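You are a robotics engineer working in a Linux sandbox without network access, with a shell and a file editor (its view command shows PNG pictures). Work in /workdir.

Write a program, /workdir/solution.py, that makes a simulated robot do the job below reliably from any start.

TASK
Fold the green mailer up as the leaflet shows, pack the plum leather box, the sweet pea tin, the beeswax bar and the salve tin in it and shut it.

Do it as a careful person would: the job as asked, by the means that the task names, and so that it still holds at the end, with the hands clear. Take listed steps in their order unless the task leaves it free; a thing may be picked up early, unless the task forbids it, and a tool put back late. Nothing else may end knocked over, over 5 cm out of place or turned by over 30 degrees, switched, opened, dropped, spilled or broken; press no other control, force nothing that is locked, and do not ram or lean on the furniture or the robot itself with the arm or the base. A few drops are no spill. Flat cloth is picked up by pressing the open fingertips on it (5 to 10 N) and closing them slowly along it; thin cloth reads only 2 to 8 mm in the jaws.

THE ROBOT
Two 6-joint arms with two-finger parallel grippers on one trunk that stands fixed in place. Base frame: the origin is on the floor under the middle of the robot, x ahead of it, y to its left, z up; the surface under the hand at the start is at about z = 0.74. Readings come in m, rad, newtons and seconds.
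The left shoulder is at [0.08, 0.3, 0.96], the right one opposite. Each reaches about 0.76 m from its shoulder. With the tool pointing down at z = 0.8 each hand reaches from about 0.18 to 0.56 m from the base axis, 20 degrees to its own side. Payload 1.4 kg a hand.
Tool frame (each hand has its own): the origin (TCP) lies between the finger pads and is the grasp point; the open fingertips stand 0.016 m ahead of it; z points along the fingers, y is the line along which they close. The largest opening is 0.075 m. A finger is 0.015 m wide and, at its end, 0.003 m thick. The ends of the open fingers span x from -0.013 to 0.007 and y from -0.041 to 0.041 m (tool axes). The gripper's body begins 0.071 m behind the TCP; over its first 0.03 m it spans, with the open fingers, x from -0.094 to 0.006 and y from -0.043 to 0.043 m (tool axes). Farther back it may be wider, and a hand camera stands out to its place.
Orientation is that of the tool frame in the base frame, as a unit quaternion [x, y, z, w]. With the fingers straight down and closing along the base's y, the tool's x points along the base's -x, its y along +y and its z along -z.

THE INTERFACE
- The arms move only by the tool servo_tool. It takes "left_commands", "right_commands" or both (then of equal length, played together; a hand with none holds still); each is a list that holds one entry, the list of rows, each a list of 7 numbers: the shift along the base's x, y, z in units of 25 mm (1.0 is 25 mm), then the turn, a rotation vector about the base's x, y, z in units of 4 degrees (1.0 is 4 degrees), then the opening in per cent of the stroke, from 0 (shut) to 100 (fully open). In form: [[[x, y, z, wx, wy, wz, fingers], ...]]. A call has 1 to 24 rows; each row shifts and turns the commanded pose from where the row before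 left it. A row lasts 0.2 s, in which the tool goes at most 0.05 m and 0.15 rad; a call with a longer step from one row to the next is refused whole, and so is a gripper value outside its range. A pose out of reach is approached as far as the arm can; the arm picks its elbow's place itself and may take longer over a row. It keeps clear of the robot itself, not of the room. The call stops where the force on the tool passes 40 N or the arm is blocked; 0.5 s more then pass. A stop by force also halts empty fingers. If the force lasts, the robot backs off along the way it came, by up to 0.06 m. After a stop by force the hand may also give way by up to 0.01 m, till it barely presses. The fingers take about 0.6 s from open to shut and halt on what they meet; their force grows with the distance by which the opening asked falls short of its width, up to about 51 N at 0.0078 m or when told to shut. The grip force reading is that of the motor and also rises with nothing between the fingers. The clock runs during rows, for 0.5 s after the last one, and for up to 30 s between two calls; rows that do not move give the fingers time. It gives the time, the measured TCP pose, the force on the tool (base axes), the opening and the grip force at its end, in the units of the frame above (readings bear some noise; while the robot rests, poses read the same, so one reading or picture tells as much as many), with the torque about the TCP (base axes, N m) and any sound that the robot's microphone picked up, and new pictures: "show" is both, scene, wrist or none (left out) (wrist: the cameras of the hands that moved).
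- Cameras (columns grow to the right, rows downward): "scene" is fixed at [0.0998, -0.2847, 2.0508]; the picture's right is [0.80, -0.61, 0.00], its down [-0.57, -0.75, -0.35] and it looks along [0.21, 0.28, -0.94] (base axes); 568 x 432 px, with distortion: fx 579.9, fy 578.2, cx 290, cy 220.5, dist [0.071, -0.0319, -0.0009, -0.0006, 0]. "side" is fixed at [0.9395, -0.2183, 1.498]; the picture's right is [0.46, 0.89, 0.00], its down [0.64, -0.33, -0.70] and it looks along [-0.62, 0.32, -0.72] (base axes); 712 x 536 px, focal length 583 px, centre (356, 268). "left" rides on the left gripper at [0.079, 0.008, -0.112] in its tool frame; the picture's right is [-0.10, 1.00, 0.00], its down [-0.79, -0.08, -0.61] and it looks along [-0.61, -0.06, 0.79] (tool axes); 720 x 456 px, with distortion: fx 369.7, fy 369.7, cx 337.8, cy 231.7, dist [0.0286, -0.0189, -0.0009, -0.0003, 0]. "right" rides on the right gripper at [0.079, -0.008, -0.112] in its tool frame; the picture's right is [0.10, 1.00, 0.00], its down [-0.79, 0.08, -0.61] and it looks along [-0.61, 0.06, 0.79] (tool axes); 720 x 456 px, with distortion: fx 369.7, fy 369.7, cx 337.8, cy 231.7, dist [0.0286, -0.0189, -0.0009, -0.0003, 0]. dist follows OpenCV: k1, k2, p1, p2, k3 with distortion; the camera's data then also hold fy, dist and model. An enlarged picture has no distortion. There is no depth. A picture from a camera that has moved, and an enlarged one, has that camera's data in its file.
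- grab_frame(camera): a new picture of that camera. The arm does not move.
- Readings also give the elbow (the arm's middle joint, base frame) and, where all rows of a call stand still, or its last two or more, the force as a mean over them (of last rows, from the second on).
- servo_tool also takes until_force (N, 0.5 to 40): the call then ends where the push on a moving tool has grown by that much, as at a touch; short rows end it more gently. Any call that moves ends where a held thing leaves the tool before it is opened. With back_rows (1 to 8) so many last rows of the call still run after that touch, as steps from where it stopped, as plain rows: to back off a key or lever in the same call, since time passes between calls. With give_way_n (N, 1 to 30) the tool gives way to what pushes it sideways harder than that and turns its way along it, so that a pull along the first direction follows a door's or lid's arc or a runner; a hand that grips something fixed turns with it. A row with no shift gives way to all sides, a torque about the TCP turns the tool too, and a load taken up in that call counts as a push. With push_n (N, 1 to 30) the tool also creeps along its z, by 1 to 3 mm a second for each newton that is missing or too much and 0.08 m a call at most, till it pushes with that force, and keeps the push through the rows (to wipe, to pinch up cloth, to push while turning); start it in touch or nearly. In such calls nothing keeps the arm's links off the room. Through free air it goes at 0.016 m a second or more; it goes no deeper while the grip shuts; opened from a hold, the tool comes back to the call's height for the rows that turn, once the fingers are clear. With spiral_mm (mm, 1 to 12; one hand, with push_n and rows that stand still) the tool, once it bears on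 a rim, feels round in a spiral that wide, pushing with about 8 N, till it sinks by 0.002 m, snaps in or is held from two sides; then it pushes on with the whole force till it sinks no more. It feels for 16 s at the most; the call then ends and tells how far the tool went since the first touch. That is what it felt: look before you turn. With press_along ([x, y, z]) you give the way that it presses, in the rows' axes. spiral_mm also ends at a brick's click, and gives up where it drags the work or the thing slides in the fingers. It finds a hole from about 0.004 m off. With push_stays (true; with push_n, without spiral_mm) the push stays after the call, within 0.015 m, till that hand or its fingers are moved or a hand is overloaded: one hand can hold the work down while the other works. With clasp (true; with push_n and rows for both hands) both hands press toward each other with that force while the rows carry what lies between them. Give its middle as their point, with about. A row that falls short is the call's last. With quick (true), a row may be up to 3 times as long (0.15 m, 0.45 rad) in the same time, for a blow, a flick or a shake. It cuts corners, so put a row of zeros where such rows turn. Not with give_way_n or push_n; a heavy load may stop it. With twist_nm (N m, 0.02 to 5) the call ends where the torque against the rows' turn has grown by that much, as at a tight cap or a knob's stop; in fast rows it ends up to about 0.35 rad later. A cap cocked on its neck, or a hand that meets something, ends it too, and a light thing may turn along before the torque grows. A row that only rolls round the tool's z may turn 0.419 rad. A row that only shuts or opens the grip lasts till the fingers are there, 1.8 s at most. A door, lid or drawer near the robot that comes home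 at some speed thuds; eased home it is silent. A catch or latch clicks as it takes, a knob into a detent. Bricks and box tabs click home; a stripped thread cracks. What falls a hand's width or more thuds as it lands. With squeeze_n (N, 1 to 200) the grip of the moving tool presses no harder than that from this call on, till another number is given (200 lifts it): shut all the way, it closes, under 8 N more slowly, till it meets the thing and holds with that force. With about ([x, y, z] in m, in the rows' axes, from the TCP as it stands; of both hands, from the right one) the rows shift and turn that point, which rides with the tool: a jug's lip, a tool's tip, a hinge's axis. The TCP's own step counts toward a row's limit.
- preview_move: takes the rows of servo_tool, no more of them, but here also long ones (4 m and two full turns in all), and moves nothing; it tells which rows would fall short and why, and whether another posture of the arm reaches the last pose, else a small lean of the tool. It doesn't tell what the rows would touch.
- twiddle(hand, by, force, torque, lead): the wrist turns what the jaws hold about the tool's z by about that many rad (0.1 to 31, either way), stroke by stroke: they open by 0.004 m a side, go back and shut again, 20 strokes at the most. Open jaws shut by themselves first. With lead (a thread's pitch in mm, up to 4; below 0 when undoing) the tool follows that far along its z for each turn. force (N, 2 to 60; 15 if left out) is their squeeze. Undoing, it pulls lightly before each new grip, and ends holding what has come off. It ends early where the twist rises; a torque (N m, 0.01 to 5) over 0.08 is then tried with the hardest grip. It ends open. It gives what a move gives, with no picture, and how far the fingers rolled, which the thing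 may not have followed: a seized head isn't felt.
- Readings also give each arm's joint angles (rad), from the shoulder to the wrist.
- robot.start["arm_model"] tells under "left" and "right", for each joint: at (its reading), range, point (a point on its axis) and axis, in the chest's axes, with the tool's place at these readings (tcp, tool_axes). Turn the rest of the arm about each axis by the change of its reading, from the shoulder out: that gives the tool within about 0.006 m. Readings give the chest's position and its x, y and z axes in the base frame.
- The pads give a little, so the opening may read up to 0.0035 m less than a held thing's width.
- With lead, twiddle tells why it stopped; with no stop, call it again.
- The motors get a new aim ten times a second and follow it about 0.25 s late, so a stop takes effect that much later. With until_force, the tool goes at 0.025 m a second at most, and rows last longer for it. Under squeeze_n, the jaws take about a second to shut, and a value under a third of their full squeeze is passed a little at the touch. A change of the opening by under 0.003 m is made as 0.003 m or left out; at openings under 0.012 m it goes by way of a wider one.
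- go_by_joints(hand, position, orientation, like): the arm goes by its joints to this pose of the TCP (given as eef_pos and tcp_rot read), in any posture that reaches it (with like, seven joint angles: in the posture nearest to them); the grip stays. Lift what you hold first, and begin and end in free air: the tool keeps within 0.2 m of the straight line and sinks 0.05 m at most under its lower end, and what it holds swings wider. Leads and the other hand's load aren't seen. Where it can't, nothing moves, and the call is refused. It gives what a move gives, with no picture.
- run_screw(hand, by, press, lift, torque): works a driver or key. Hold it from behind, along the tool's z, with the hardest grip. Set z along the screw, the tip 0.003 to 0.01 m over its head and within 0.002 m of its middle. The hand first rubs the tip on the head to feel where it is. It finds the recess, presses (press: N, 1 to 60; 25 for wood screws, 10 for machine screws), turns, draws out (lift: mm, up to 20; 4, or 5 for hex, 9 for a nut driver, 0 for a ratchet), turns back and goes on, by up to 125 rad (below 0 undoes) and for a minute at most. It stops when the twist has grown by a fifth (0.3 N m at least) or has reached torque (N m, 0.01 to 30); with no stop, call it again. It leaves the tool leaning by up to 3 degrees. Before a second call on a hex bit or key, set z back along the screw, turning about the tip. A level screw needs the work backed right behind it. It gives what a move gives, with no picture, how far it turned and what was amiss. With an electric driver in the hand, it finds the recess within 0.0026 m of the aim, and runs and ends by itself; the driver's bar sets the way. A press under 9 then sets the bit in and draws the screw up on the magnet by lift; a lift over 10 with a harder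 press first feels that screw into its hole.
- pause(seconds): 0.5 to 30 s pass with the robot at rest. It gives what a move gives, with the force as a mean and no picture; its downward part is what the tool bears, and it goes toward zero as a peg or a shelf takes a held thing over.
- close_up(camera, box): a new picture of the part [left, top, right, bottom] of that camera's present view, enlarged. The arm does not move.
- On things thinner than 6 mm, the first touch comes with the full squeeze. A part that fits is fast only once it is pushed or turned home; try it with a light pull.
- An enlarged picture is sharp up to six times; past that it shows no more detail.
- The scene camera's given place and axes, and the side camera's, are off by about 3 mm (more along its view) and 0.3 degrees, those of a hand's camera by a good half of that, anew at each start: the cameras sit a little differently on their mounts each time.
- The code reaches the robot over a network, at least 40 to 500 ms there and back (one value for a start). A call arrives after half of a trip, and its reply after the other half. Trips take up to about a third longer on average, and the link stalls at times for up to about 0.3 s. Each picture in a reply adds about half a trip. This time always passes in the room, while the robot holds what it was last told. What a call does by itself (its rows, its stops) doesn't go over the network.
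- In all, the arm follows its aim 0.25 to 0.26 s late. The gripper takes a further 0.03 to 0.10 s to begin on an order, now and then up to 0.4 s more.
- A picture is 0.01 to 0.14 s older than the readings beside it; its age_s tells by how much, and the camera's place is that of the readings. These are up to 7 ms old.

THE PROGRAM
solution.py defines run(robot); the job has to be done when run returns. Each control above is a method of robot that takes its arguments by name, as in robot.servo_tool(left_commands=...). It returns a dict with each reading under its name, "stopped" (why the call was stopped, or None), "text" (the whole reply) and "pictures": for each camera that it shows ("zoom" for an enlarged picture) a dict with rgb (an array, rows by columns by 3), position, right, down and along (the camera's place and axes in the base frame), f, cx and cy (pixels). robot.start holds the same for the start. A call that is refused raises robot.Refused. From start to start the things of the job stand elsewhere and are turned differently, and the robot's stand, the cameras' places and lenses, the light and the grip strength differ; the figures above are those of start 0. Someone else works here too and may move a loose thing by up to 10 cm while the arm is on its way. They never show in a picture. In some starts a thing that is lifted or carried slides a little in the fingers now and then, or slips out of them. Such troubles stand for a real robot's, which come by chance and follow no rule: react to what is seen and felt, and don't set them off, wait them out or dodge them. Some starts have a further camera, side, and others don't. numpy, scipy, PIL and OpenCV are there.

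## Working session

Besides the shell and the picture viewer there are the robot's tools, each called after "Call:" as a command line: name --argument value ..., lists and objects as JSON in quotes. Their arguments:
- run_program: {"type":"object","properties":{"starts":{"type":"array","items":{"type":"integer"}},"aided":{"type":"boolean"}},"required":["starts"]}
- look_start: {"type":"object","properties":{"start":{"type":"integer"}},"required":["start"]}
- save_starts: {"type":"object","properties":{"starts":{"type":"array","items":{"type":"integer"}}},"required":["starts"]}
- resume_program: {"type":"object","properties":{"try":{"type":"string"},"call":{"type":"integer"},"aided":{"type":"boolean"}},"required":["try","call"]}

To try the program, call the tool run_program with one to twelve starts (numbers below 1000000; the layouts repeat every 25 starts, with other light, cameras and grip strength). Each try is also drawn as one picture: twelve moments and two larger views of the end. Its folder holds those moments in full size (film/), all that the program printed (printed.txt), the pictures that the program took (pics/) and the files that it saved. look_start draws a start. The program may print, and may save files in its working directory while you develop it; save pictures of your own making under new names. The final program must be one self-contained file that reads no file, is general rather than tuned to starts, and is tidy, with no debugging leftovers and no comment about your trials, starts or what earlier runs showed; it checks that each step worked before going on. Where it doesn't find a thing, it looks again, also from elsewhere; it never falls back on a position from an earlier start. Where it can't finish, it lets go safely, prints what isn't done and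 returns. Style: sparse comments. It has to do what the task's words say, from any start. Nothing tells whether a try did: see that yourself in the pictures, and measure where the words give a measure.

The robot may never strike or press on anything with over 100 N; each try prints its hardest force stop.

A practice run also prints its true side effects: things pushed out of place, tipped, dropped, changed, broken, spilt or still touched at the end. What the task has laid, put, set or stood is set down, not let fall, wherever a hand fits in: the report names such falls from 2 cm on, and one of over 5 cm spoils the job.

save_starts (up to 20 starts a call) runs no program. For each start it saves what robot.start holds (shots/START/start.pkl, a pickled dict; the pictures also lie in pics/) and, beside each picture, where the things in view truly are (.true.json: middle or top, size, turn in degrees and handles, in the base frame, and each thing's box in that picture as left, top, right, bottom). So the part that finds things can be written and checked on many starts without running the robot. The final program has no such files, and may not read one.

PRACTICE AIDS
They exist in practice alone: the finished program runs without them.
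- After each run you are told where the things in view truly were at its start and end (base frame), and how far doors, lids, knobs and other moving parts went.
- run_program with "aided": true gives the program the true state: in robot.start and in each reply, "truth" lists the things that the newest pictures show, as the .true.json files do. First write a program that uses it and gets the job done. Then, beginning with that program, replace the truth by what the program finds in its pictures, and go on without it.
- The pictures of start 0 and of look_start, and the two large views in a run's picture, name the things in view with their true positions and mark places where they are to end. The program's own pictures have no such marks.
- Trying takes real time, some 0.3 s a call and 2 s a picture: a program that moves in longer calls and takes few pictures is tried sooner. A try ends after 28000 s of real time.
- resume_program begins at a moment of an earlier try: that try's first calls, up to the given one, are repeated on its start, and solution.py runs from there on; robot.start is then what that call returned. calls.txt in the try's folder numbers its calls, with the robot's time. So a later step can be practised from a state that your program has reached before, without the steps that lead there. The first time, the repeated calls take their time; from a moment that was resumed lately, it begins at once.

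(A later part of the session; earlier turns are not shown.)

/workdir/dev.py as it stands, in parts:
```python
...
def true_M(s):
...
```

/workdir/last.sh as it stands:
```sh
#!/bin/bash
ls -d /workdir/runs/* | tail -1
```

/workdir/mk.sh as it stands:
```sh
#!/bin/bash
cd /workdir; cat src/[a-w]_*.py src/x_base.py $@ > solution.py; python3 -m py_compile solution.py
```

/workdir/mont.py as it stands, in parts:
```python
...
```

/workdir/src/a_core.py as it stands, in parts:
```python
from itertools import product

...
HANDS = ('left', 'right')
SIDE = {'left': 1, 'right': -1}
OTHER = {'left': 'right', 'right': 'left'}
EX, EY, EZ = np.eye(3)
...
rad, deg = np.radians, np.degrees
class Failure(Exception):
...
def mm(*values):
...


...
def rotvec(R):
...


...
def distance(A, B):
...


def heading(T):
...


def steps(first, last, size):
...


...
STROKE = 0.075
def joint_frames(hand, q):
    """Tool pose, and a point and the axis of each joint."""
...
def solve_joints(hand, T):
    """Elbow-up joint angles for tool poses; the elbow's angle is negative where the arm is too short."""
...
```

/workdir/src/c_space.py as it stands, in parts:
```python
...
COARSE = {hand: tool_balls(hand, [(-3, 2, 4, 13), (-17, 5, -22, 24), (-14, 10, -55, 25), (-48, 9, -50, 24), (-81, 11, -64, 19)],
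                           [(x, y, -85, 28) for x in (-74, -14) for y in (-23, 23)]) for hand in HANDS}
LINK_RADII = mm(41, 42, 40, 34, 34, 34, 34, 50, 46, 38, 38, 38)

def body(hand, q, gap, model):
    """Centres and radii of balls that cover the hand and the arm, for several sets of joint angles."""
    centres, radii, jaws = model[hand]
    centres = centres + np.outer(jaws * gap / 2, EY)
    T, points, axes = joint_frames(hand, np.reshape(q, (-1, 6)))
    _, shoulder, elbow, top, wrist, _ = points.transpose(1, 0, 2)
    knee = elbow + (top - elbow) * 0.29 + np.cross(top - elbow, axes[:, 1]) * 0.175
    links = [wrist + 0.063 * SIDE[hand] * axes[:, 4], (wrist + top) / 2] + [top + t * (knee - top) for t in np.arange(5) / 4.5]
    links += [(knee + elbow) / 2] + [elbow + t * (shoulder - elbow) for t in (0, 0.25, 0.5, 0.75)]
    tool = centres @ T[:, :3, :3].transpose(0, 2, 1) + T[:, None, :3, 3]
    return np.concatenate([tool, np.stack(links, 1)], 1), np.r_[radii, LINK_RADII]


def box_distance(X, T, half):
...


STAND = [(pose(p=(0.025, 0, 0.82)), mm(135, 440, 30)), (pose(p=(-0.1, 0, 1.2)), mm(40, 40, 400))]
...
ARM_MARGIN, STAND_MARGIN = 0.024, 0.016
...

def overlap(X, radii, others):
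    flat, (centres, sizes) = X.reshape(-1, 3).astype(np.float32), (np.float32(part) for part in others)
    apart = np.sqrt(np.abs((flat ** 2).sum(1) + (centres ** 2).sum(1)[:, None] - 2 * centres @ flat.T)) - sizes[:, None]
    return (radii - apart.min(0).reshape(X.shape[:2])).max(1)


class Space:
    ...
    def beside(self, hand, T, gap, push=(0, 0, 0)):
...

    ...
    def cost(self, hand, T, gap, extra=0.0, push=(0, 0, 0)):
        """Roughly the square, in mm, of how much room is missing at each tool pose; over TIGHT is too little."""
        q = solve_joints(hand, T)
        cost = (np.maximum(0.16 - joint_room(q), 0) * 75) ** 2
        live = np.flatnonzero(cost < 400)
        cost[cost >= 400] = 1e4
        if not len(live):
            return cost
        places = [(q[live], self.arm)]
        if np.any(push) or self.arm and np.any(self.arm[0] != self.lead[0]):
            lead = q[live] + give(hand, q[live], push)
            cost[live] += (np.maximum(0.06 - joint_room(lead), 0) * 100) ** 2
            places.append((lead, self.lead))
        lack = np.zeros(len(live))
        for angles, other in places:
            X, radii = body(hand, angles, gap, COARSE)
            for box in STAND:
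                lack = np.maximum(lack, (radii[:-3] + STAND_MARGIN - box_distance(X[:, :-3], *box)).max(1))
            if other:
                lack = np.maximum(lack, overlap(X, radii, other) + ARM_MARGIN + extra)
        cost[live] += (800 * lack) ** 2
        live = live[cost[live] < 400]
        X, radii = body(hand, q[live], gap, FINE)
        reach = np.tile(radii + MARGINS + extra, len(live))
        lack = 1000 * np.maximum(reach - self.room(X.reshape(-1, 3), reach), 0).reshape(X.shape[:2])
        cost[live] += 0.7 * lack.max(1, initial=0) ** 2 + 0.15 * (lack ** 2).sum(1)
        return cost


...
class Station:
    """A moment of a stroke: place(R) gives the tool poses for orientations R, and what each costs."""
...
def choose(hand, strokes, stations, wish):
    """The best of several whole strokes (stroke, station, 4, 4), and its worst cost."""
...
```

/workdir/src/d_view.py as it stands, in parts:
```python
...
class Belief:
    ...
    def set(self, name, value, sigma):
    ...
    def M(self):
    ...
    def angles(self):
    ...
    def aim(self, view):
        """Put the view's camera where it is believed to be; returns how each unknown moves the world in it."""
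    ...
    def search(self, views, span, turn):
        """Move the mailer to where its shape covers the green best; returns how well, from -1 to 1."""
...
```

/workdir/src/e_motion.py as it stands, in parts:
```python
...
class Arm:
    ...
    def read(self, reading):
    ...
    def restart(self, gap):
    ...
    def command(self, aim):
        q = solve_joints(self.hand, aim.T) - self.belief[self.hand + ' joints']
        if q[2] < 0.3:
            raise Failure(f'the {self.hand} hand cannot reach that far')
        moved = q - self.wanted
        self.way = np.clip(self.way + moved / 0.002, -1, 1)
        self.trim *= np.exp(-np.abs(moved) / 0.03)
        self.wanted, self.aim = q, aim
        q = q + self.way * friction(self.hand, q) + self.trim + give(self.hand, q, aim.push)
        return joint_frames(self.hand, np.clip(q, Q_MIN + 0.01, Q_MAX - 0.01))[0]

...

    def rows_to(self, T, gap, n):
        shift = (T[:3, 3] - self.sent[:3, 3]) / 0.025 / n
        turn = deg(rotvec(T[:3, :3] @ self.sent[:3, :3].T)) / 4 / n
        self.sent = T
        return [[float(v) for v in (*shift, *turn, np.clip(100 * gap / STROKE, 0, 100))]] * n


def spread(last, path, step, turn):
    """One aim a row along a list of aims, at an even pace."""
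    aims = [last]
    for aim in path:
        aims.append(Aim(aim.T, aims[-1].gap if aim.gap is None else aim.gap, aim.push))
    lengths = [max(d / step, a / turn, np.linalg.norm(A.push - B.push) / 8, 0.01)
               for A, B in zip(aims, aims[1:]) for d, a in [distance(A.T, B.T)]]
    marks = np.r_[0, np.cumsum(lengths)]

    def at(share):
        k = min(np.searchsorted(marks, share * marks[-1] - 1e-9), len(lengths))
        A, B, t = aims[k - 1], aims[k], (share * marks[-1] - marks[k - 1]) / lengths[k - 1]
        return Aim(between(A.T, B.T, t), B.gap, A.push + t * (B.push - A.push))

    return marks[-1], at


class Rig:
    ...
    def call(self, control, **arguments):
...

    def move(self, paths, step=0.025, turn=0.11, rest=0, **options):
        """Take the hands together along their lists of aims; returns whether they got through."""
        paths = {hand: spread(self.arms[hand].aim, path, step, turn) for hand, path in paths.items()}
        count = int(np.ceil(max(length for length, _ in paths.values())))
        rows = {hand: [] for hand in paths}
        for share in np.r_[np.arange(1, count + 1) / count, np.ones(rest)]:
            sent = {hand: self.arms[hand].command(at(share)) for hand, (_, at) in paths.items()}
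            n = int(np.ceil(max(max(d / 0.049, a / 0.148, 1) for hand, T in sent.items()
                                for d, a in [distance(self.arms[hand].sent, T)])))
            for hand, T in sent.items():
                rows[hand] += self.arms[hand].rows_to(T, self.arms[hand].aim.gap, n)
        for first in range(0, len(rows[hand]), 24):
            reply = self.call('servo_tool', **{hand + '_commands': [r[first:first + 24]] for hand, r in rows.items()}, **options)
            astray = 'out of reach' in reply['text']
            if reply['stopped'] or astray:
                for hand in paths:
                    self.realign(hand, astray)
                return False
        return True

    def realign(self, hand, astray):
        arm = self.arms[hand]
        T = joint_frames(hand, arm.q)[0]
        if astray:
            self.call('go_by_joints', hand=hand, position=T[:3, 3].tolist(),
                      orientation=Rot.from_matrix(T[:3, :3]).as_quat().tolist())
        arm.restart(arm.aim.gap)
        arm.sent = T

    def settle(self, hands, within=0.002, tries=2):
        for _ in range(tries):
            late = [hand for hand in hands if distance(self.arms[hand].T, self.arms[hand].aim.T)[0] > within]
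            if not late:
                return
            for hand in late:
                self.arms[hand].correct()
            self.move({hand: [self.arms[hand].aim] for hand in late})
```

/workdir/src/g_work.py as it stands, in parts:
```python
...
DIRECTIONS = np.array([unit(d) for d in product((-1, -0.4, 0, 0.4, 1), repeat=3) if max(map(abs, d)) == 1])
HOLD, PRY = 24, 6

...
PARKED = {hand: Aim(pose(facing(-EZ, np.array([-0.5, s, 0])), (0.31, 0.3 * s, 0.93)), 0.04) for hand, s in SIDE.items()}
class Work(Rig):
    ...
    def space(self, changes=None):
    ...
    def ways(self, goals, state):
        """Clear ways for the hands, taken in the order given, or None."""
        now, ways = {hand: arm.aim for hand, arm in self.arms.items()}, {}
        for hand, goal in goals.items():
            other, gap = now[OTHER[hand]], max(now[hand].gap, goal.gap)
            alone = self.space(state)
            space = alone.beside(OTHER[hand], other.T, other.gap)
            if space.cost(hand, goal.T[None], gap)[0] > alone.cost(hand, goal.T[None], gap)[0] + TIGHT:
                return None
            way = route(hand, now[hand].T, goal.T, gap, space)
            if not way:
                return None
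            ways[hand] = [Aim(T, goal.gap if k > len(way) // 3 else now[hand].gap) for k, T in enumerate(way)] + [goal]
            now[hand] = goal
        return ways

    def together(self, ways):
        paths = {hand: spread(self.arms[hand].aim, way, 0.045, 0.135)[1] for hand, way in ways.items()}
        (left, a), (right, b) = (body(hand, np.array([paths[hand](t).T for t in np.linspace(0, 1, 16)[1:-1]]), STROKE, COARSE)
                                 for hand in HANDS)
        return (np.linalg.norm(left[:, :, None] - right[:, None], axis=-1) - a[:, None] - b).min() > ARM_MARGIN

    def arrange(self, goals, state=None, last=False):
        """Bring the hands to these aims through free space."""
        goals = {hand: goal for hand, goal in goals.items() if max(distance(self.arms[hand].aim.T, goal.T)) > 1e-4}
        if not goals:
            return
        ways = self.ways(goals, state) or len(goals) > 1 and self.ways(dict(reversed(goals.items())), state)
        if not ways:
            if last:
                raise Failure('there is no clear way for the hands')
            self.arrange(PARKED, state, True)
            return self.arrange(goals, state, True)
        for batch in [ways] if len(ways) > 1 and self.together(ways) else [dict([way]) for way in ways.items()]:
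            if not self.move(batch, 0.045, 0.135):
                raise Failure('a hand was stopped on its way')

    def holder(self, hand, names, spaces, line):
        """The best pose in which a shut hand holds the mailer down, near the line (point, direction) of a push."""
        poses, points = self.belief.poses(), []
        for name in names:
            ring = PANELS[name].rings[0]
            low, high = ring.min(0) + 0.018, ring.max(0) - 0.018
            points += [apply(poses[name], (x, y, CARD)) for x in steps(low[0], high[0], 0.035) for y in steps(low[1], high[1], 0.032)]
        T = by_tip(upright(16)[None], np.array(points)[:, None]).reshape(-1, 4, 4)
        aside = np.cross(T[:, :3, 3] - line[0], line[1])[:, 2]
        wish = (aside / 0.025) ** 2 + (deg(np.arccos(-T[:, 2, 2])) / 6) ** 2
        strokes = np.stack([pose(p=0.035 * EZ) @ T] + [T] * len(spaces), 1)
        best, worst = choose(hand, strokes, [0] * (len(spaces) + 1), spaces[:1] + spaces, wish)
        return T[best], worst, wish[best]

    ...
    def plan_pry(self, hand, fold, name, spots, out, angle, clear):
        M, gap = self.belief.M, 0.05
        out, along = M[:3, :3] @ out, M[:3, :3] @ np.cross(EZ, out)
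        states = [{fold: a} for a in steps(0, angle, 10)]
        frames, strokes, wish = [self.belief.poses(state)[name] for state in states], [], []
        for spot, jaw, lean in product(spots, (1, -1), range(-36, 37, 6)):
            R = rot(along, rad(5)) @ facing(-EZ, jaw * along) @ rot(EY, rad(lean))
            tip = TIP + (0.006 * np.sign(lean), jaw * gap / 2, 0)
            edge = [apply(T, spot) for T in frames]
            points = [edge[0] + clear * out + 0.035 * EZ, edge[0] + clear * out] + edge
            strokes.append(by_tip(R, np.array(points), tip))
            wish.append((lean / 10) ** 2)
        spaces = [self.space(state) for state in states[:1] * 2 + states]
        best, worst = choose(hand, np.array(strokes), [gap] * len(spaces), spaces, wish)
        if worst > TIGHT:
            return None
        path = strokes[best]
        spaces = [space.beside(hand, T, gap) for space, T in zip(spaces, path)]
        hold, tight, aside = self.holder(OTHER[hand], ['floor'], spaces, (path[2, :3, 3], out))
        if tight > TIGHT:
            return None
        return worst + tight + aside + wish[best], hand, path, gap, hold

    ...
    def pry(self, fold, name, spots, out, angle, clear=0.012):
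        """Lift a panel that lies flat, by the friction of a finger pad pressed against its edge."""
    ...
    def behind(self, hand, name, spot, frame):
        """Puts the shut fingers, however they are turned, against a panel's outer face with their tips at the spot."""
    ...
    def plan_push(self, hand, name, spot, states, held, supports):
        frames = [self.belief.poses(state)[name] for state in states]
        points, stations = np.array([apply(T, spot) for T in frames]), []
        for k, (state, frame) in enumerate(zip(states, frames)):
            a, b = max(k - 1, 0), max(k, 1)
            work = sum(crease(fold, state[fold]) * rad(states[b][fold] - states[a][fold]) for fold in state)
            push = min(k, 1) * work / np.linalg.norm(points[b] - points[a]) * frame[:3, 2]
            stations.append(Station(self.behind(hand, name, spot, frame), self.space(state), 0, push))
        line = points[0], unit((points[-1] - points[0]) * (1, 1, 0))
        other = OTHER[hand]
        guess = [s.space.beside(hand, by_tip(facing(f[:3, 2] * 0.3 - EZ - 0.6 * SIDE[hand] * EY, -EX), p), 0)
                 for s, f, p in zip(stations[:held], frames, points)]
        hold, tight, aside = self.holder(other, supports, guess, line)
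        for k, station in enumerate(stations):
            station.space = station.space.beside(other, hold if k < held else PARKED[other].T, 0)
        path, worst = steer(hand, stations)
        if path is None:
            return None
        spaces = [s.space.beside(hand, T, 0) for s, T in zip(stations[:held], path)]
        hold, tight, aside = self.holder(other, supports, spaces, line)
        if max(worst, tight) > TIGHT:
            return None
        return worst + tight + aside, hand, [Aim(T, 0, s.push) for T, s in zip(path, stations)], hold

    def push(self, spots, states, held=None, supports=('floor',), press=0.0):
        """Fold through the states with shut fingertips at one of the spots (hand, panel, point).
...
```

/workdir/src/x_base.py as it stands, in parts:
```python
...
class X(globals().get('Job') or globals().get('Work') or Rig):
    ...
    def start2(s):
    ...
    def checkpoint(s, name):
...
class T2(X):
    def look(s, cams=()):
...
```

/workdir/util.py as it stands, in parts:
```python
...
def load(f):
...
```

View /workdir/pics/a.png

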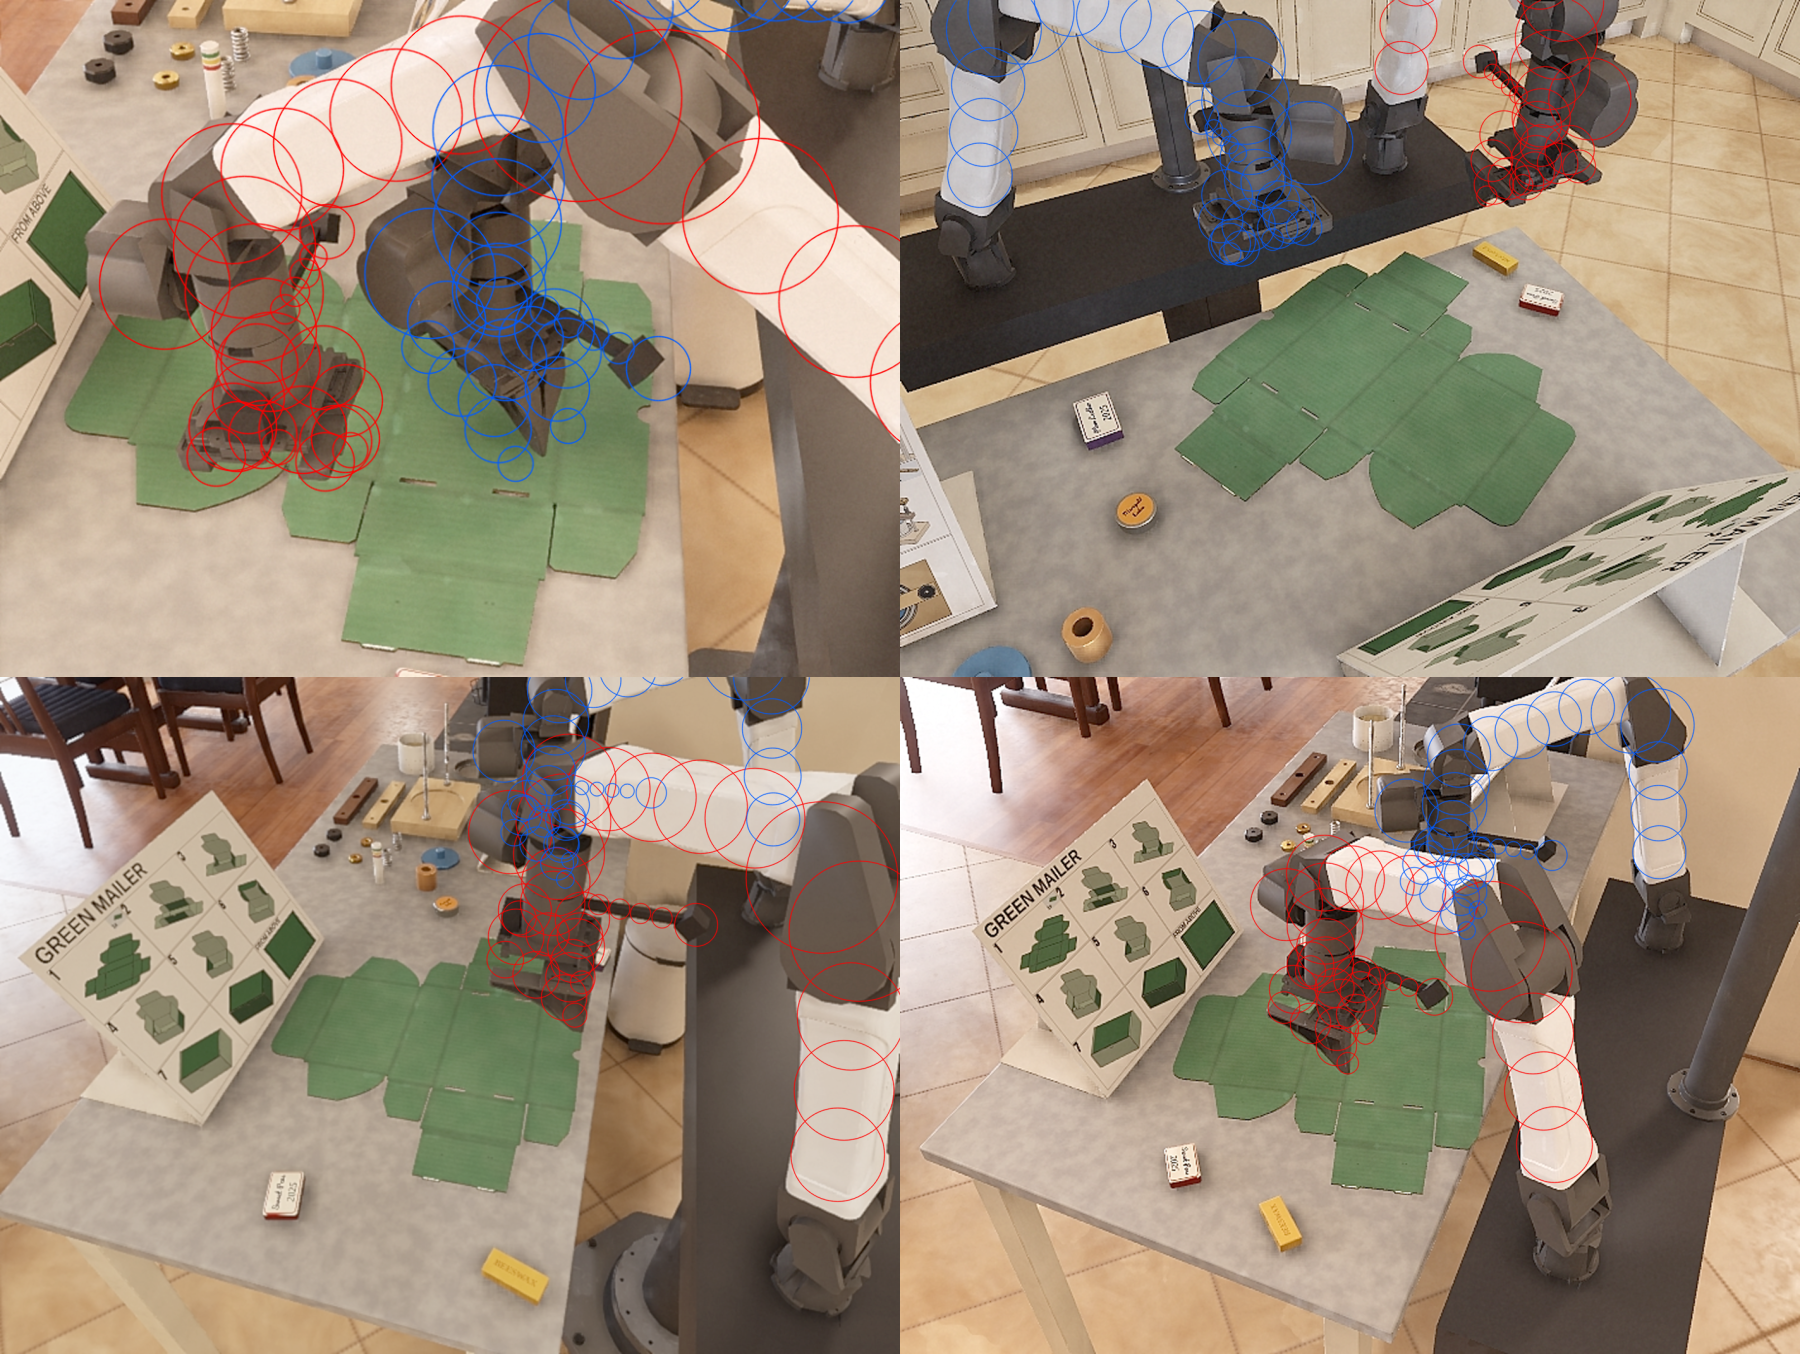

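Call:
run_program --starts '[2]'

```text
start 2: the program ran to its end; ended at 43 s after 110 calls; force stops 0; side effects: none; picture: runs/018_start2/film.png
truly, at the start (base frame, m): green mailer middle [0.376, 0.053, 0.741], turned -93.0 degrees; plum leather box middle [0.579, -0.196, 0.749], turned 85.0 degrees; green mailer inside top [0.38, 0.053, 0.743], turned -93.0 degrees; sweet pea tin middle [0.381, 0.348, 0.748], turned 174.0 degrees; beeswax bar middle [0.437, 0.411, 0.748], turned 12.0 degrees; salve tin middle [0.448, -0.283, 0.749], turned 20.0 degrees; green mailer right outer wall middle [0.369, -0.089, 0.741], turned to 0.0 degrees (shut 90.0, open 0.0); green mailer right front ear middle [0.27, -0.076, 0.741], turned to -0.0 degrees (shut 90.0, open 0.0); green mailer right wall top middle [0.367, -0.126, 0.741], turned to 0.0 degrees (shut 90.0, open 0.0); green mailer right inner wall middle [0.365, -0.163, 0.741], turned to 0.0 degrees (shut 90.0, open 0.0); green mailer right back ear middle [0.468, -0.087, 0.741], turned to 0.0 degrees (shut 90.0, open 0.0); green mailer front wall middle [0.276, 0.058, 0.741], turned to 0.0 degrees (shut 90.0, open 0.0); green mailer left front ear middle [0.284, 0.193, 0.741], turned to -0.0 degrees (shut 90.0, open 0.0); green mailer left outer wall middle [0.384, 0.196, 0.741], turned to 0.0 degrees (shut 90.0, open 0.0); green mailer left wall top middle [0.386, 0.233, 0.741], turned to 0.0 degrees (shut 90.0, open 0.0); green mailer back wall middle [0.477, 0.048, 0.741], turned to -0.0 degrees (shut 90.0, open 0.0)
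truly, at the end (base frame, m): green mailer middle [0.376, 0.053, 0.741], turned -93.0 degrees; plum leather box middle [0.579, -0.196, 0.749], turned 85.0 degrees; green mailer inside top [0.38, 0.053, 0.743], turned -93.0 degrees; sweet pea tin middle [0.381, 0.348, 0.748], turned 174.0 degrees; beeswax bar middle [0.437, 0.411, 0.748], turned 12.0 degrees; salve tin middle [0.448, -0.283, 0.749], turned 20.0 degrees; green mailer right outer wall middle [0.369, -0.089, 0.741], turned to 0.0 degrees (shut 90.0, open 0.0); green mailer right front ear middle [0.27, -0.076, 0.741], turned to -0.0 degrees (shut 90.0, open 0.0); green mailer right wall top middle [0.367, -0.126, 0.741], turned to 0.0 degrees (shut 90.0, open 0.0); green mailer right inner wall middle [0.365, -0.163, 0.741], turned to 0.0 degrees (shut 90.0, open 0.0); green mailer right back ear middle [0.468, -0.087, 0.741], turned to 0.0 degrees (shut 90.0, open 0.0); green mailer front wall middle [0.276, 0.058, 0.741], turned to 0.0 degrees (shut 90.0, open 0.0); green mailer left front ear middle [0.284, 0.193, 0.741], turned to -0.0 degrees (shut 90.0, open 0.0); green mailer left outer wall middle [0.384, 0.196, 0.741], turned to 0.0 degrees (shut 90.0, open 0.0); green mailer left wall top middle [0.386, 0.233, 0.741], turned to 0.0 degrees (shut 90.0, open 0.0); green mailer back wall middle [0.477, 0.048, 0.741], turned to -0.0 degrees (shut 90.0, open 0.0)
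truly, parts that move: green mailer right outer wall turns from 90 (shut) to 0 (open) degrees: 0 at the start, 0 to 0 on the way, 0 at the end; green mailer right front ear turns from 90 (shut) to 0 (open) degrees: -0 at the start, -0 to -0 on the way, -0 at the end; green mailer right wall top turns from 90 (shut) to 0 (open) degrees: 0 at the start, 0 to 0 on the way, 0 at the end; green mailer right inner wall turns from 90 (shut) to 0 (open) degrees: 0 at the start, 0 to 0 on the way, 0 at the end; green mailer right back ear turns from 90 (shut) to 0 (open) degrees: 0 at the start, 0 to 0 on the way, 0 at the end; green mailer front wall turns from 90 (shut) to 0 (open) degrees: 0 at the start, 0 to 0 on the way, 0 at the end; green mailer left front ear turns from 90 (shut) to 0 (open) degrees: -0 at the start, -0 to -0 on the way, -0 at the end; green mailer left outer wall turns from 90 (shut) to 0 (open) degrees: 0 at the start, 0 to 0 on the way, 0 at the end
```

```bash
cd /workdir; cat $(./last.sh)/log.txt | cut -c1-600
```

```text
left hand would fall short: row 19, 20, 21, 22, 23 (row 19: the arm would meet the other arm; short by 0.003 m and 0.0 rad; another posture of the arm reaches the last pose)
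every row is in reach
left hand would fall short: row 23 (row 23: the arm would meet the other arm; short by 0.006 m and 0.0 rad; no clear posture reaches the last pose from here; it does with the tool turned by [0.0, -0.262, -0.017] rad about the base axes)
left hand would fall short: row 5, 6, 7, 8, 9, 10, 11, 12, 13, 14, 15, 16, 17, 18, 19, 20, 21, 22, 23 (row 5: the arm would meet the other arm; short by 0.008 m and 0.0 rad; no clear posture reaches the last pose from here)
every row is in reach
```

```bash
cd /workdir && cat > t4.py <<'E'
from dev import *
import re
out=pickle.load(open('runs/018_start2/prev.pkl','rb'))
def dist(A,B,g):
    X,r=body('left',solve_joints('left',A),g[0],COARSE);Y,s=body('right',solve_joints('right',B),g[1],COARSE)
    d=np.linalg.norm(X[0][:,None]-Y[0],axis=-1)-r[:,None]-s
    return d.min(),np.unravel_index(d.argmin(),d.shape)
n=len(COARSE['left'][1])
names=['tip']*2+['f2']*2+['f3']*2+['f4']*2+['f5']*2+['rail']*4+['m1','m2','m3','cam']+['stick']*4+['wmot','wrist','top']+['fore']*4+['knee','elbow']+['up']*3
res=[];free=[]
for P,B,g,t in out:
    m=re.search(r'\(row (\d+): the arm would meet the other',t)
    if m and int(m[1])>1:
        k=int(m[1])-1;d,ij=dist(P[k],B,g);d0,_=dist(P[k-1],B,g);res.append((round(d0*1000),round(d*1000),names[ij[0]],names[ij[1]]))
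    elif 'every row' in t: d,ij=dist(P[-1],B,g);free.append((round(d*1000),names[ij[0]],names[ij[1]]))
    else: print(t[:150])
print(sorted(res)[::-1]);print(sorted(free))
E
python3 t4.py
```

```text
left hand would fall short: row 1, 16, 17, 18, 19, 20, 21, 22, 23 (row 1: the arm would meet the other arm; short by 0.175 m and 0.663 rad; another po
left hand would fall short: row 1, 18, 19, 20, 21, 22, 23 (row 1: the arm would meet the other arm; short by 0.165 m and 0.454 rad; no clear posture r
[(36, 31, 'wmot', 'knee'), (9, 4, 'wmot', 'top'), (9, 4, 'wmot', 'top'), (8, 4, 'f5', 'wrist'), (7, 4, 'wmot', 'f5'), (7, 2, 'f5', 'top'), (5, 2, 'wmot', 'wmot'), (3, -2, 'wmot', 'wmot'), (2, -1, 'f5', 'wmot'), (2, -3, 'f5', 'wmot'), (1, -2, 'fore', 'wmot'), (1, -3, 'f5', 'wmot'), (1, -3, 'f4', 'wmot'), (1, -4, 'm3', 'f5'), (0, -2, 'f5', 'wmot'), (0, -4, 'm3', 'wmot'), (0, -4, 'fore', 'wmot'), (-1, -4, 'f3', 'rail'), (-1, -5, 'fore', 'f4'), (-1, -6, 'f4', 'fore'), (-2, -6, 'wmot', 'f5'), (-3, -6, 'fore', 'wmot'), (-3, -6, 'cam', 'wmot'), (-3, -7, 'wmot', 'wmot'), (-3, -7, 'f3', 'wmot'), (-3, -8, 'm3', 'f4'), (-3, -8, 'f5', 'wrist'), (-4, -7, 'cam', 'wmot'), (-4, -8, 'rail', 'wmot'), (-5, -9, 'wmot', 'f4'), (-5, -9, 'm3', 'wmot'), (-6, -8, 'wmot', 'm3'), (-6, -9, 'tip', 'wmot'), (-6, -9, 'f5', 'm3'), (-6, -10, 'wmot', 'wmot'), (-6, -10, 'wmot', 'f5'), (-6, -11, 'wmot', 'tip'), (-6, -11, 'm3', 'f5'), (-7, -10, 'wmot', 'wmot'), (-7, -10, 'wmot', 'f3'), (-7, -11, 'wmot', 'f4'), (-7, -11, 'f4', 'f5'), (-7, -11, 'cam', 'wmot'), (-7, -12, 'f2', 'm3'), (-8, -10, 'cam', 'wmot'), (-8, -11, 'f5', 'wmot'), (-8, -11, 'cam', 'wmot'), (-8, -12, 'wmot', 'rail'), (-8, -13, 'wrist', 'wmot'), (-8, -13, 'cam', 'm2'), (-9, -12, 'rail', 'wmot'), (-9, -13, 'wmot', 'f3'), (-9, -13, 'tip', 'wmot'), (-9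, -13, 'f4', 'wmot'), (-9, -13, 'f3', 'f5'), (-10, -13, 'wmot', 'f4'), (-10, -13, 'm3', 'f5'), (-10, -14, 'tip', 'rail'), (-10, -15, 'f5', 'wmot'), (-11, -15, 'wmot', 'wmot'), (-12, -16, 'rail', 'wmot'), (-13, -18, 'wmot', 'wmot'), (-14, -17, 'wmot', 'wmot'), (-15, -19, 'wmot', 'rail'), (-15, -19, 'cam', 'wmot'), (-25, -29, 'rail', 'f5')]
[(-35, 'rail', 'cam'), (-35, 'rail', 'cam'), (-35, 'rail', 'f3'), (-32, 'rail', 'rail'), (-31, 'cam', 'f4'), (-31, 'f4', 'rail'), (-28, 'f3', 'rail'), (-28, 'f4', 'f5'), (-27, 'cam', 'f4'), (-27, 'cam', 'rail'), (-27, 'tip', 'f2'), (-25, 'f2', 'cam'), (-25, 'rail', 'f3'), (-24, 'f3', 'tip'), (-22, 'cam', 'f3'), (-22, 'cam', 'rail'), (-21, 'f5', 'f4'), (-20, 'cam', 'rail'), (-20, 'f4', 'f4'), (-19, 'cam', 'rail'), (-19, 'f5', 'f4'), (-19, 'rail', 'f5'), (-18, 'cam', 'f4'), (-18, 'f3', 'f3'), (-17, 'f4', 'f2'), (-16, 'f5', 'stick'), (-16, 'tip', 'cam'), (-15, 'rail', 'f4'), (-14, 'cam', 'f2'), (-14, 'cam', 'f5'), (-14, 'f4', 'f2'), (-14, 'f5', 'f2'), (-14, 'wmot', 'f2'), (-13, 'cam', 'f3'), (-13, 'tip', 'tip'), (-12, 'f2', 'f5'), (-12, 'f3', 'f5'), (-11, 'f3', 'f4'), (-11, 'f4', 'f2'), (-11, 'wmot', 'wmot'), (-10, 'f5', 'stick'), (-10, 'rail', 'f4')]
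```

```bash
cd /workdir
python3 - <<'E'
s=open('src/c_space.py').read()
s=s.replace("LINK_RADII = mm(41, 42, 40, 34, 34, 34, 34, 50, 46, 38, 38, 38)","LINK_RADII = mm(41, 42, 41, 35, 35, 35, 52, 52, 46, 38, 38, 38)").replace("for t in np.arange(5) / 4.5]","for t in (0, 0.24, 0.48, 0.72, 1)]")
open('src/c_space.py','w').write(s)

s=open('src/e_motion.py').read()
s=s.replace("self.trim *= np.exp(-np.abs(moved) / 0.03)","self.trim = self.trim * np.exp(-np.abs(moved) / 0.03)")
i=s.index("    def move(");j=s.index("    def settle(")
s=s[:i]+'''    def move(self, paths, step=0.025, turn=0.11, rest=0, **options):
        """Take the hands together along their lists of aims."""
        saved = {hand: dict(vars(arm)) for hand, arm in self.arms.items()}
        paths = {hand: spread(self.arms[hand].aim, path, step, turn) for hand, path in paths.items()}
        count = int(np.ceil(max(length for length, _ in paths.values())))
        rows, sent = {hand: [] for hand in paths}, {hand: [] for hand in HANDS}
        for share in np.r_[np.arange(1, count + 1) / count, np.ones(rest)]:
            goals = {hand: self.arms[hand].command(at(share)) for hand, (_, at) in paths.items()}
            n = int(np.ceil(max(max(d / 0.049, a / 0.148, 1) for hand, T in goals.items()
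                                for d, a in [distance(self.arms[hand].sent, T)])))
            for hand, T in goals.items():
                rows[hand] += self.arms[hand].rows_to(T, self.arms[hand].aim.gap, n)
            for hand, arm in self.arms.items():
                sent[hand] += [arm.sent] * n
        if not self.allowed({hand: np.array(poses) for hand, poses in sent.items()}, saved):
            for hand, arm in self.arms.items():
                vars(arm).update(saved[hand])
            raise Failure('the arms would come too near each other')
        for first in range(0, len(sent['left']), 24):
            reply = self.call('servo_tool', **{hand + '_commands': [r[first:first + 24]] for hand, r in rows.items()}, **options)
            if reply['stopped'] or 'out of reach' in reply['text']:
                for hand in paths:
                    self.realign(hand, reply['stopped'])
                raise Failure(f"a hand was held up ({reply['stopped'] or 'out of reach'})")

    def allowed(self, sent, saved):
        """Where the way is tight, ask the robot whether it would follow it."""
        balls = {hand: body(hand, solve_joints(hand, poses), self.arms[hand].aim.gap, COARSE) for hand, poses in sent.items()}
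        room = apart(*balls.values())
        for X, radii in balls.values():
            room = np.minimum(room, stand_room(X, radii))
        tight = [k for k in np.argsort(room)[:8] if room[k] < 0.012]
        if not tight:
            return True
        rows = {}
        for hand, poses in sent.items():
            picked = [saved[hand]['sent'], *poses[sorted({*tight, *range(0, max(tight), len(poses) // 15 + 1)})]]
            rows[hand + '_commands'] = [[row(A, B, self.arms[hand].aim.gap) for A, B in zip(picked, picked[1:])]]
        return 'fall short' not in self.call('preview_move', **rows)['text']

    def realign(self, hand, stopped):
        arm = self.arms[hand]
        T = joint_frames(hand, arm.q)[0]
        if not stopped:
            with suppress(self.robot.Refused):
                self.call('go_by_joints', hand=hand, position=T[:3, 3].tolist(),
                          orientation=Rot.from_matrix(T[:3, :3]).as_quat().tolist())
        arm.restart(arm.aim.gap)
        arm.sent = T

'''+s[j:]
i=s.index("    def rows_to(");j=s.index("def spread(")
s=s[:i]+'''    def rows_to(self, T, gap, n):
        rows, self.sent = [row(self.sent, T, gap, n)] * n, T
        return rows


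def row(A, B, gap, parts=1):
    shift, turn = (B[:3, 3] - A[:3, 3]) / 0.025, deg(rotvec(B[:3, :3] @ A[:3, :3].T)) / 4
    return [float(v) for v in (*shift / parts, *turn / parts, np.clip(100 * gap / STROKE, 0, 100))]


'''+s[j:]
s=s.replace("""        if q[2] < 0.3:
            raise Failure(f'the {self.hand} hand cannot reach that far')
""","")
open('src/e_motion.py','w').write(s)

s=open('src/a_core.py').read()
s=s.replace("from itertools","from contextlib import suppress\nfrom itertools")
open('src/a_core.py','w').write(s)

s=open('src/c_space.py').read()
s=s.replace("def overlap(",'''def stand_room(X, radii):
    return np.min([(box_distance(X[:, :-3], *box) - radii[:-3]).min(1) for box in STAND], 0)


def apart(left, right):
    (X, a), (Y, b) = left, right
    return (np.linalg.norm(X[:, :, None] - Y[:, None], axis=-1) - a[:, None] - b).min((1, 2))


def overlap(''')
s=s.replace("""            for box in STAND:
                lack = np.maximum(lack, (radii[:-3] + STAND_MARGIN - box_distance(X[:, :-3], *box)).max(1))
""","""            lack = np.maximum(lack, STAND_MARGIN - stand_room(X, radii))
""")
s=s.replace("""    apart = np.sqrt(np.abs((flat ** 2)""","""    room = np.sqrt(np.abs((flat ** 2)""").replace("(radii - apart.min(0)","(radii - room.min(0)")
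open('src/c_space.py','w').write(s)

s=open('src/g_work.py').read()
i=s.index("    def together(");j=s.index("    def arrange(")
s=s[:i]+'''    def together(self, ways):
        balls = []
        for hand, way in ways.items():
            at = spread(self.arms[hand].aim, way, 0.045, 0.135)[1]
            balls.append(body(hand, solve_joints(hand, np.array([at(t).T for t in np.arange(1, 20) / 20])), STROKE, COARSE))
        return apart(*balls).min() > ARM_MARGIN

'''+s[j:]
s=s.replace("""            if not self.move(batch, 0.045, 0.135):
                raise Failure('a hand was stopped on its way')
""","""            self.move(batch, 0.045, 0.135)
""")
s=s.replace("alone.beside(OTHER[hand], other.T, other.gap)","alone.beside(OTHER[hand], other.T, other.gap, other.push)")
s=s.replace("choose(hand, strokes, [0] * (len(spaces) + 1), spaces[:1] + spaces, wish)","choose(hand, strokes, [Station(spaces[0])] + [Station(space, 0, -HOLD * EZ) for space in spaces], wish)")
s=s.replace("""        spaces = [self.space(state) for state in states[:1] * 2 + states]
        best, worst = choose(hand, np.array(strokes), [gap] * len(spaces), spaces, wish)
""","""        stations = [Station(self.space(), gap)] * 2 + [Station(self.space(state), gap, -PRY * out) for state in states]
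        best, worst = choose(hand, np.array(strokes), stations, wish)
""").replace("spaces = [space.beside(hand, T, gap) for space, T in zip(spaces, path)]","spaces = [s.space.beside(hand, T, gap, s.push) for s, T in zip(stations, path)]")
s=s.replace("Station(self.behind(hand, name, spot, frame), self.space(state), 0, push)","Station(self.space(state), 0, push, self.behind(hand, name, spot, frame))")
s=s.replace("station.space.beside(other, hold if k < held else PARKED[other].T, 0)","station.space.beside(other, *((hold, 0, -HOLD * EZ) if k < held else (PARKED[other].T, 0)))")
s=s.replace("[s.space.beside(hand, T, 0) for s, T in zip(stations[:held], path)]","[s.space.beside(hand, T, 0, s.push) for s, T in zip(stations[:held], path)]")
s=s.replace("HOLD, PRY = 24, 6","HOLD, PRY = 22, 6")
open('src/g_work.py','w').write(s)
E
cat > t2.py <<'E'
from dev import *
class Fake:
    def __init__(s,st): s.start=pickle.load(open(f'shots/{st}/start.pkl','rb'))
ims=[]
for st in range(25):
  w=Work(Fake(st));M=true_M(st);w.belief.set('place',(*M[:2,3],heading(M)),.001)
  row=[]
  for h,s in SIDE.items():
    t=time.time()
    a=w.plan_pry(h,'front','front',[mm(-134,y,0) for y in (-70,-30,30,70)],-EX,40,.012)
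    b=w.plan_pry(h,'back',h+' back ear',[mm(131,s*115,0)],EX,45,.005)
    row+=[a and round(a[0]),b and round(b[0])]
  print(st,M[:2,3],round(deg(heading(M))),row,round(time.time()-t,1))
E
python3 t2.py
cat > exp.py <<'E'
@guard
def run(robot):
    x=T2(robot).start2()
    x.pry('back','right back ear',[mm(131,-115,0)],EX,45,.005)
    x.look(); x.checkpoint('a')
    if x.belief.angles['back']<10:
        x.pry('front','front',[mm(-134,y,0) for y in (-70,-30,30,70)],-EX,45)
        x.look(); x.checkpoint('b'); return
    S=[{'back':a} for a in steps(x.belief.angles['back']-3,174,13)]
    x.push([(h,h+' wing',mm(208,s*132,0)) for h,s in SIDE.items()],S,9,press=1)
    x.look(); x.checkpoint('back')
E
./mk.sh exp.py
```

```text
0 [0.307 0.091] 25 [None, 29, 7, 9] 0.7
1 [0.306 0.019] -25 [2, 4, None, 20] 0.4
2 [0.376 0.053] -3 [7, 4, 12, 4] 0.5
3 [0.345 0.069] -11 [6, 4, 10, 6] 0.4
4 [ 0.302 -0.008] -4 [None, 6, None, 5] 0.3
5 [ 0.435 -0.029] 3 [None, 5, 24, 5] 0.5
6 [0.415 0.062] 9 [None, 4, 19, None] 0.2
7 [ 0.341 -0.006] -11 [15, 4, None, 4] 0.4
8 [ 0.434 -0.129] -11 [12, None, 36, 13] 0.2
9 [ 0.378 -0.022] 15 [24, 4, 10, 6] 0.5
10 [ 0.371 -0.09 ] -14 [3, 28, 18, 3] 0.4
11 [0.319 0.061] 21 [None, 10, 7, 3] 0.7
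12 [ 0.347 -0.072] 16 [15, 2, 4, 3] 0.6
13 [ 0.386 -0.133] 19 [15, 7, 18, 14] 0.3
14 [0.333 0.052] 2 [None, 6, None, 10] 0.3
15 [0.312 0.016] 24 [None, 19, 1, 3] 0.6
16 [0.422 0.034] -5 [None, 5, 20, 7] 0.5
17 [0.42 0.08] 26 [None, 4, 10, None] 0.2
18 [0.419 0.033] -12 [10, None, 28, 4] 0.5
19 [ 0.34 -0.02] 5 [None, 6, None, 3] 0.4
20 [0.453 0.027] 27 [None, 4, 10, None] 0.2
21 [ 0.363 -0.022] -2 [9, 8, 5, 3] 0.4
22 [ 0.38  -0.007] 1 [7, 8, 12, 3] 0.5
23 [0.35  0.087] -23 [3, 8, 68, 7] 0.4
24 [0.36  0.037] -22 [2, 8, 16, 4] 0.4
```

Call:
run_program --starts '[2]' --aided true

```text
start 2: the program ran to its end; ended at 42 s after 24 calls; force stops 1, the hardest at 40 N; side effects: gift box is still touched; picture: runs/019_start2/film.png
truly, at the start (base frame, m): green mailer middle [0.376, 0.053, 0.741], turned -93.0 degrees; plum leather box middle [0.579, -0.196, 0.749], turned 85.0 degrees; green mailer inside top [0.38, 0.053, 0.743], turned -93.0 degrees; sweet pea tin middle [0.381, 0.348, 0.748], turned 174.0 degrees; beeswax bar middle [0.437, 0.411, 0.748], turned 12.0 degrees; salve tin middle [0.448, -0.283, 0.749], turned 20.0 degrees; green mailer right outer wall middle [0.369, -0.089, 0.741], turned to 0.0 degrees (shut 90.0, open 0.0); green mailer right front ear middle [0.27, -0.076, 0.741], turned to -0.0 degrees (shut 90.0, open 0.0); green mailer right wall top middle [0.367, -0.126, 0.741], turned to 0.0 degrees (shut 90.0, open 0.0); green mailer right inner wall middle [0.365, -0.163, 0.741], turned to 0.0 degrees (shut 90.0, open 0.0); green mailer right back ear middle [0.468, -0.087, 0.741], turned to 0.0 degrees (shut 90.0, open 0.0); green mailer front wall middle [0.276, 0.058, 0.741], turned to 0.0 degrees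 (shut 90.0, open 0.0); green mailer left front ear middle [0.284, 0.193, 0.741], turned to -0.0 degrees (shut 90.0, open 0.0); green mailer left outer wall middle [0.384, 0.196, 0.741], turned to 0.0 degrees (shut 90.0, open 0.0); green mailer left wall top middle [0.386, 0.233, 0.741], turned to 0.0 degrees (shut 90.0, open 0.0); green mailer back wall middle [0.477, 0.048, 0.741], turned to -0.0 degrees (shut 90.0, open 0.0)
truly, at the end (base frame, m): green mailer middle [0.378, 0.053, 0.741], turned -92.0 degrees; plum leather box middle [0.579, -0.196, 0.749], turned 85.0 degrees; green mailer inside top [0.382, 0.052, 0.743], turned -92.0 degrees; sweet pea tin middle [0.381, 0.348, 0.748], turned 174.0 degrees; beeswax bar middle [0.437, 0.411, 0.748], turned 12.0 degrees; salve tin middle [0.448, -0.283, 0.749], turned 20.0 degrees; green mailer back wall middle [0.479, 0.049, 0.742], turned to 0.0 degrees (shut 90.0, open 0.0); green mailer front wall middle [0.278, 0.056, 0.742], turned to 0.1 degrees (shut 90.0, open 0.0); green mailer right front ear middle [0.274, -0.079, 0.742], turned to 0.5 degrees (shut 90.0, open 0.0); green mailer right outer wall middle [0.373, -0.09, 0.742], turned to 0.0 degrees (shut 90.0, open 0.0); green mailer right back ear middle [0.472, -0.086, 0.742], turned to 0.1 degrees (shut 90.0, open 0.0); green mailer left back ear middle [0.482, 0.184, 0.742], turned to 0.0 degrees (shut 90.0, open 0.0); green mailer left outer wall middle [0.383, 0.195, 0.742], turned to 0.2 degrees (shut 90.0, open 0.0); green mailer lid middle [0.577, 0.046, 0.742], turned to -0.0 degrees (shut 90.0, open 0.0); green mailer right wall top middle [0.372, -0.127, 0.742], turned to -0.0 degrees (shut 90.0, open 0.0); green mailer right inner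 wall middle [0.37, -0.164, 0.742], turned to -0.0 degrees (shut 90.0, open 0.0)
truly, parts that move: green mailer right outer wall turns from 90 (shut) to 0 (open) degrees: 0 at the start, 0 to 0 on the way, 0 at the end; green mailer right front ear turns from 90 (shut) to 0 (open) degrees: -0 at the start, -0 to 0.5 on the way, 0.5 at the end; green mailer right wall top turns from 90 (shut) to 0 (open) degrees: 0 at the start, 0 to 0 on the way, -0 at the end; green mailer right inner wall turns from 90 (shut) to 0 (open) degrees: 0 at the start, 0 to 0 on the way, -0 at the end; green mailer right back ear turns from 90 (shut) to 0 (open) degrees: 0 at the start, 0 to 0.1 on the way, 0.1 at the end; green mailer front wall turns from 90 (shut) to 0 (open) degrees: 0 at the start, 0 to 0.1 on the way, 0.1 at the end; green mailer left front ear turns from 90 (shut) to 0 (open) degrees: -0 at the start, -0 to -0 on the way, -0 at the end; green mailer left outer wall turns from 90 (shut) to 0 (open) degrees: 0 at the start, 0 to 0.2 on the way, 0.2 at the end
```

```bash
cd /workdir; cat $(./last.sh)/log.txt; python3 mont.py 3 480 $(./last.sh)/pics/*zoom.png
```

```text
1 5s l [-54, -85, 33] e[-5, 5, -5] F[-1, 4, 1] g0.0 r [108, -123, 32] e[-3, -2, -4] F[-9, -5, 0] g50.0  
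   TRUTH 3 ([-1, 1, 1], 0, 0) 
4 8s l [-54, -87, 11] e[-5, 3, -3] F[1, -1, 2] g0.0 r [105, -123, 5] e[-5, -2, -5] F[1, -1, 1] g50.0  
5 9s r [108, -124, 3] e[-3, -3, -6] F[-6, -2, 1] g50.0  
6 10s r [109, -120, 13] e[-2, 1, 3] F[0, 0, -2] g50.0  
7 12s l [-55, -85, 1] e[-6, 5, -1] F[-2, 2, 27] g0.0 r [108, -120, -1] e[-3, 1, -2] F[0, 0, 6] g49.9  
8 14s r [102, -121, 0] e[-4, 0, -1] F[10, 1, -2] g50.6  
9 16s r [32, -130, 37] e[-49, -9, -9] F[7, 3, -1] g50.0  
   TRUTH 10 ([0, 0, 1], 0, 0) 
      force right [0.4 0.2 0.7] ff [-6.1 -0.  -2.4]
11 18s r [88, -118, 80] e[-2, 3, -2] F[-1, 0, -3] g50.0  
12 20s l [-45, -93, 40] e[3, -3, 2] F[-1, 0, -2] g0.0  
   TRUTH 13 ([0, 0, 2], 0, 0) 
CHECKPOINT a 13 t=19.9
14 24s l [-76, 246, 173] e[3, 2, -1] F[3, 0, 1] g40.0  
15 26s r [-48, -357, 174] e[-1, -1, 1] F[3, 0, 0] g40.0  
16 32s l [39, 3, 33] e[-9, 3, -5] F[-6, 2, 0] g0.0 r [-123, -72, 35] e[-2, -2, -2] F[-2, -5, 2] g50.0  
   TRUTH 18 ([0, 0, 2], 0, 0) 
19 34s l [44, -2, 10] e[-4, -2, -5] F[0, -1, 1] g0.0 r [-124, -72, 7] e[-3, -2, -4] F[0, 0, 2] g50.0  
20 35s r [-123, -72, 8] e[-1, -2, -2] F[-2, 0, -2] g50.0  
21 36s r [-121, -68, 10] e[1, 2, 0] F[0, 0, -2] g50.0  
22 38s l [41, 2, -2] e[-7, 1, -4] F[1, 1, 25] g0.0 r [-123, -70, 1] e[-2, 0, -2] F[0, 2, 6] g49.9  
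23 40s r [-105, -71, 1] e[4, -1, -1] F[-7, -4, 2] g50.6  
24 42s r [-83, -65, 35] e[2, 6, -14] F[0, 0, 3] g50.0 stopped in row 7 (left hand): the force on the tool passed its limit at 40 N (the readings are from after the stop); the commanded pose is now the measured one ['stops so far: 1, the hardest at 40 N', 'stopped in row 7 (left hand): the force on the tool passed its limit at 40 N (the readings are from after the stop); the commanded pose is now the measured one']
Traceback (most recent call last):
  File "solution.py", line 1217, in run
    try: f(robot)
         ~^^^^^^^
  File "solution.py", line 1227, in run
    x.pry('front','front',[mm(-134,y,0) for y in (-70,-30,30,70)],-EX,45)
    ~~~~~^^^^^^^^^^^^^^^^^^^^^^^^^^^^^^^^^^^^^^^^^^^^^^^^^^^^^^^^^^^^^^^^
  File "solution.py", line 1018, in pry
    self.move({hand: arc[1:]}, 0.008)
    ~~~~~~~~~^^^^^^^^^^^^^^^^^^^^^^^^
  File "solution.py", line 842, in move
    raise Failure(f"a hand was held up ({reply['stopped'] or 'out of reach'})")
<run_path>.Failure: a hand was held up (stopped in row 7 (left hand): the force on the tool passed its limit at 40 N (the readings are from after the stop); the commanded pose is now the measured one)
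```

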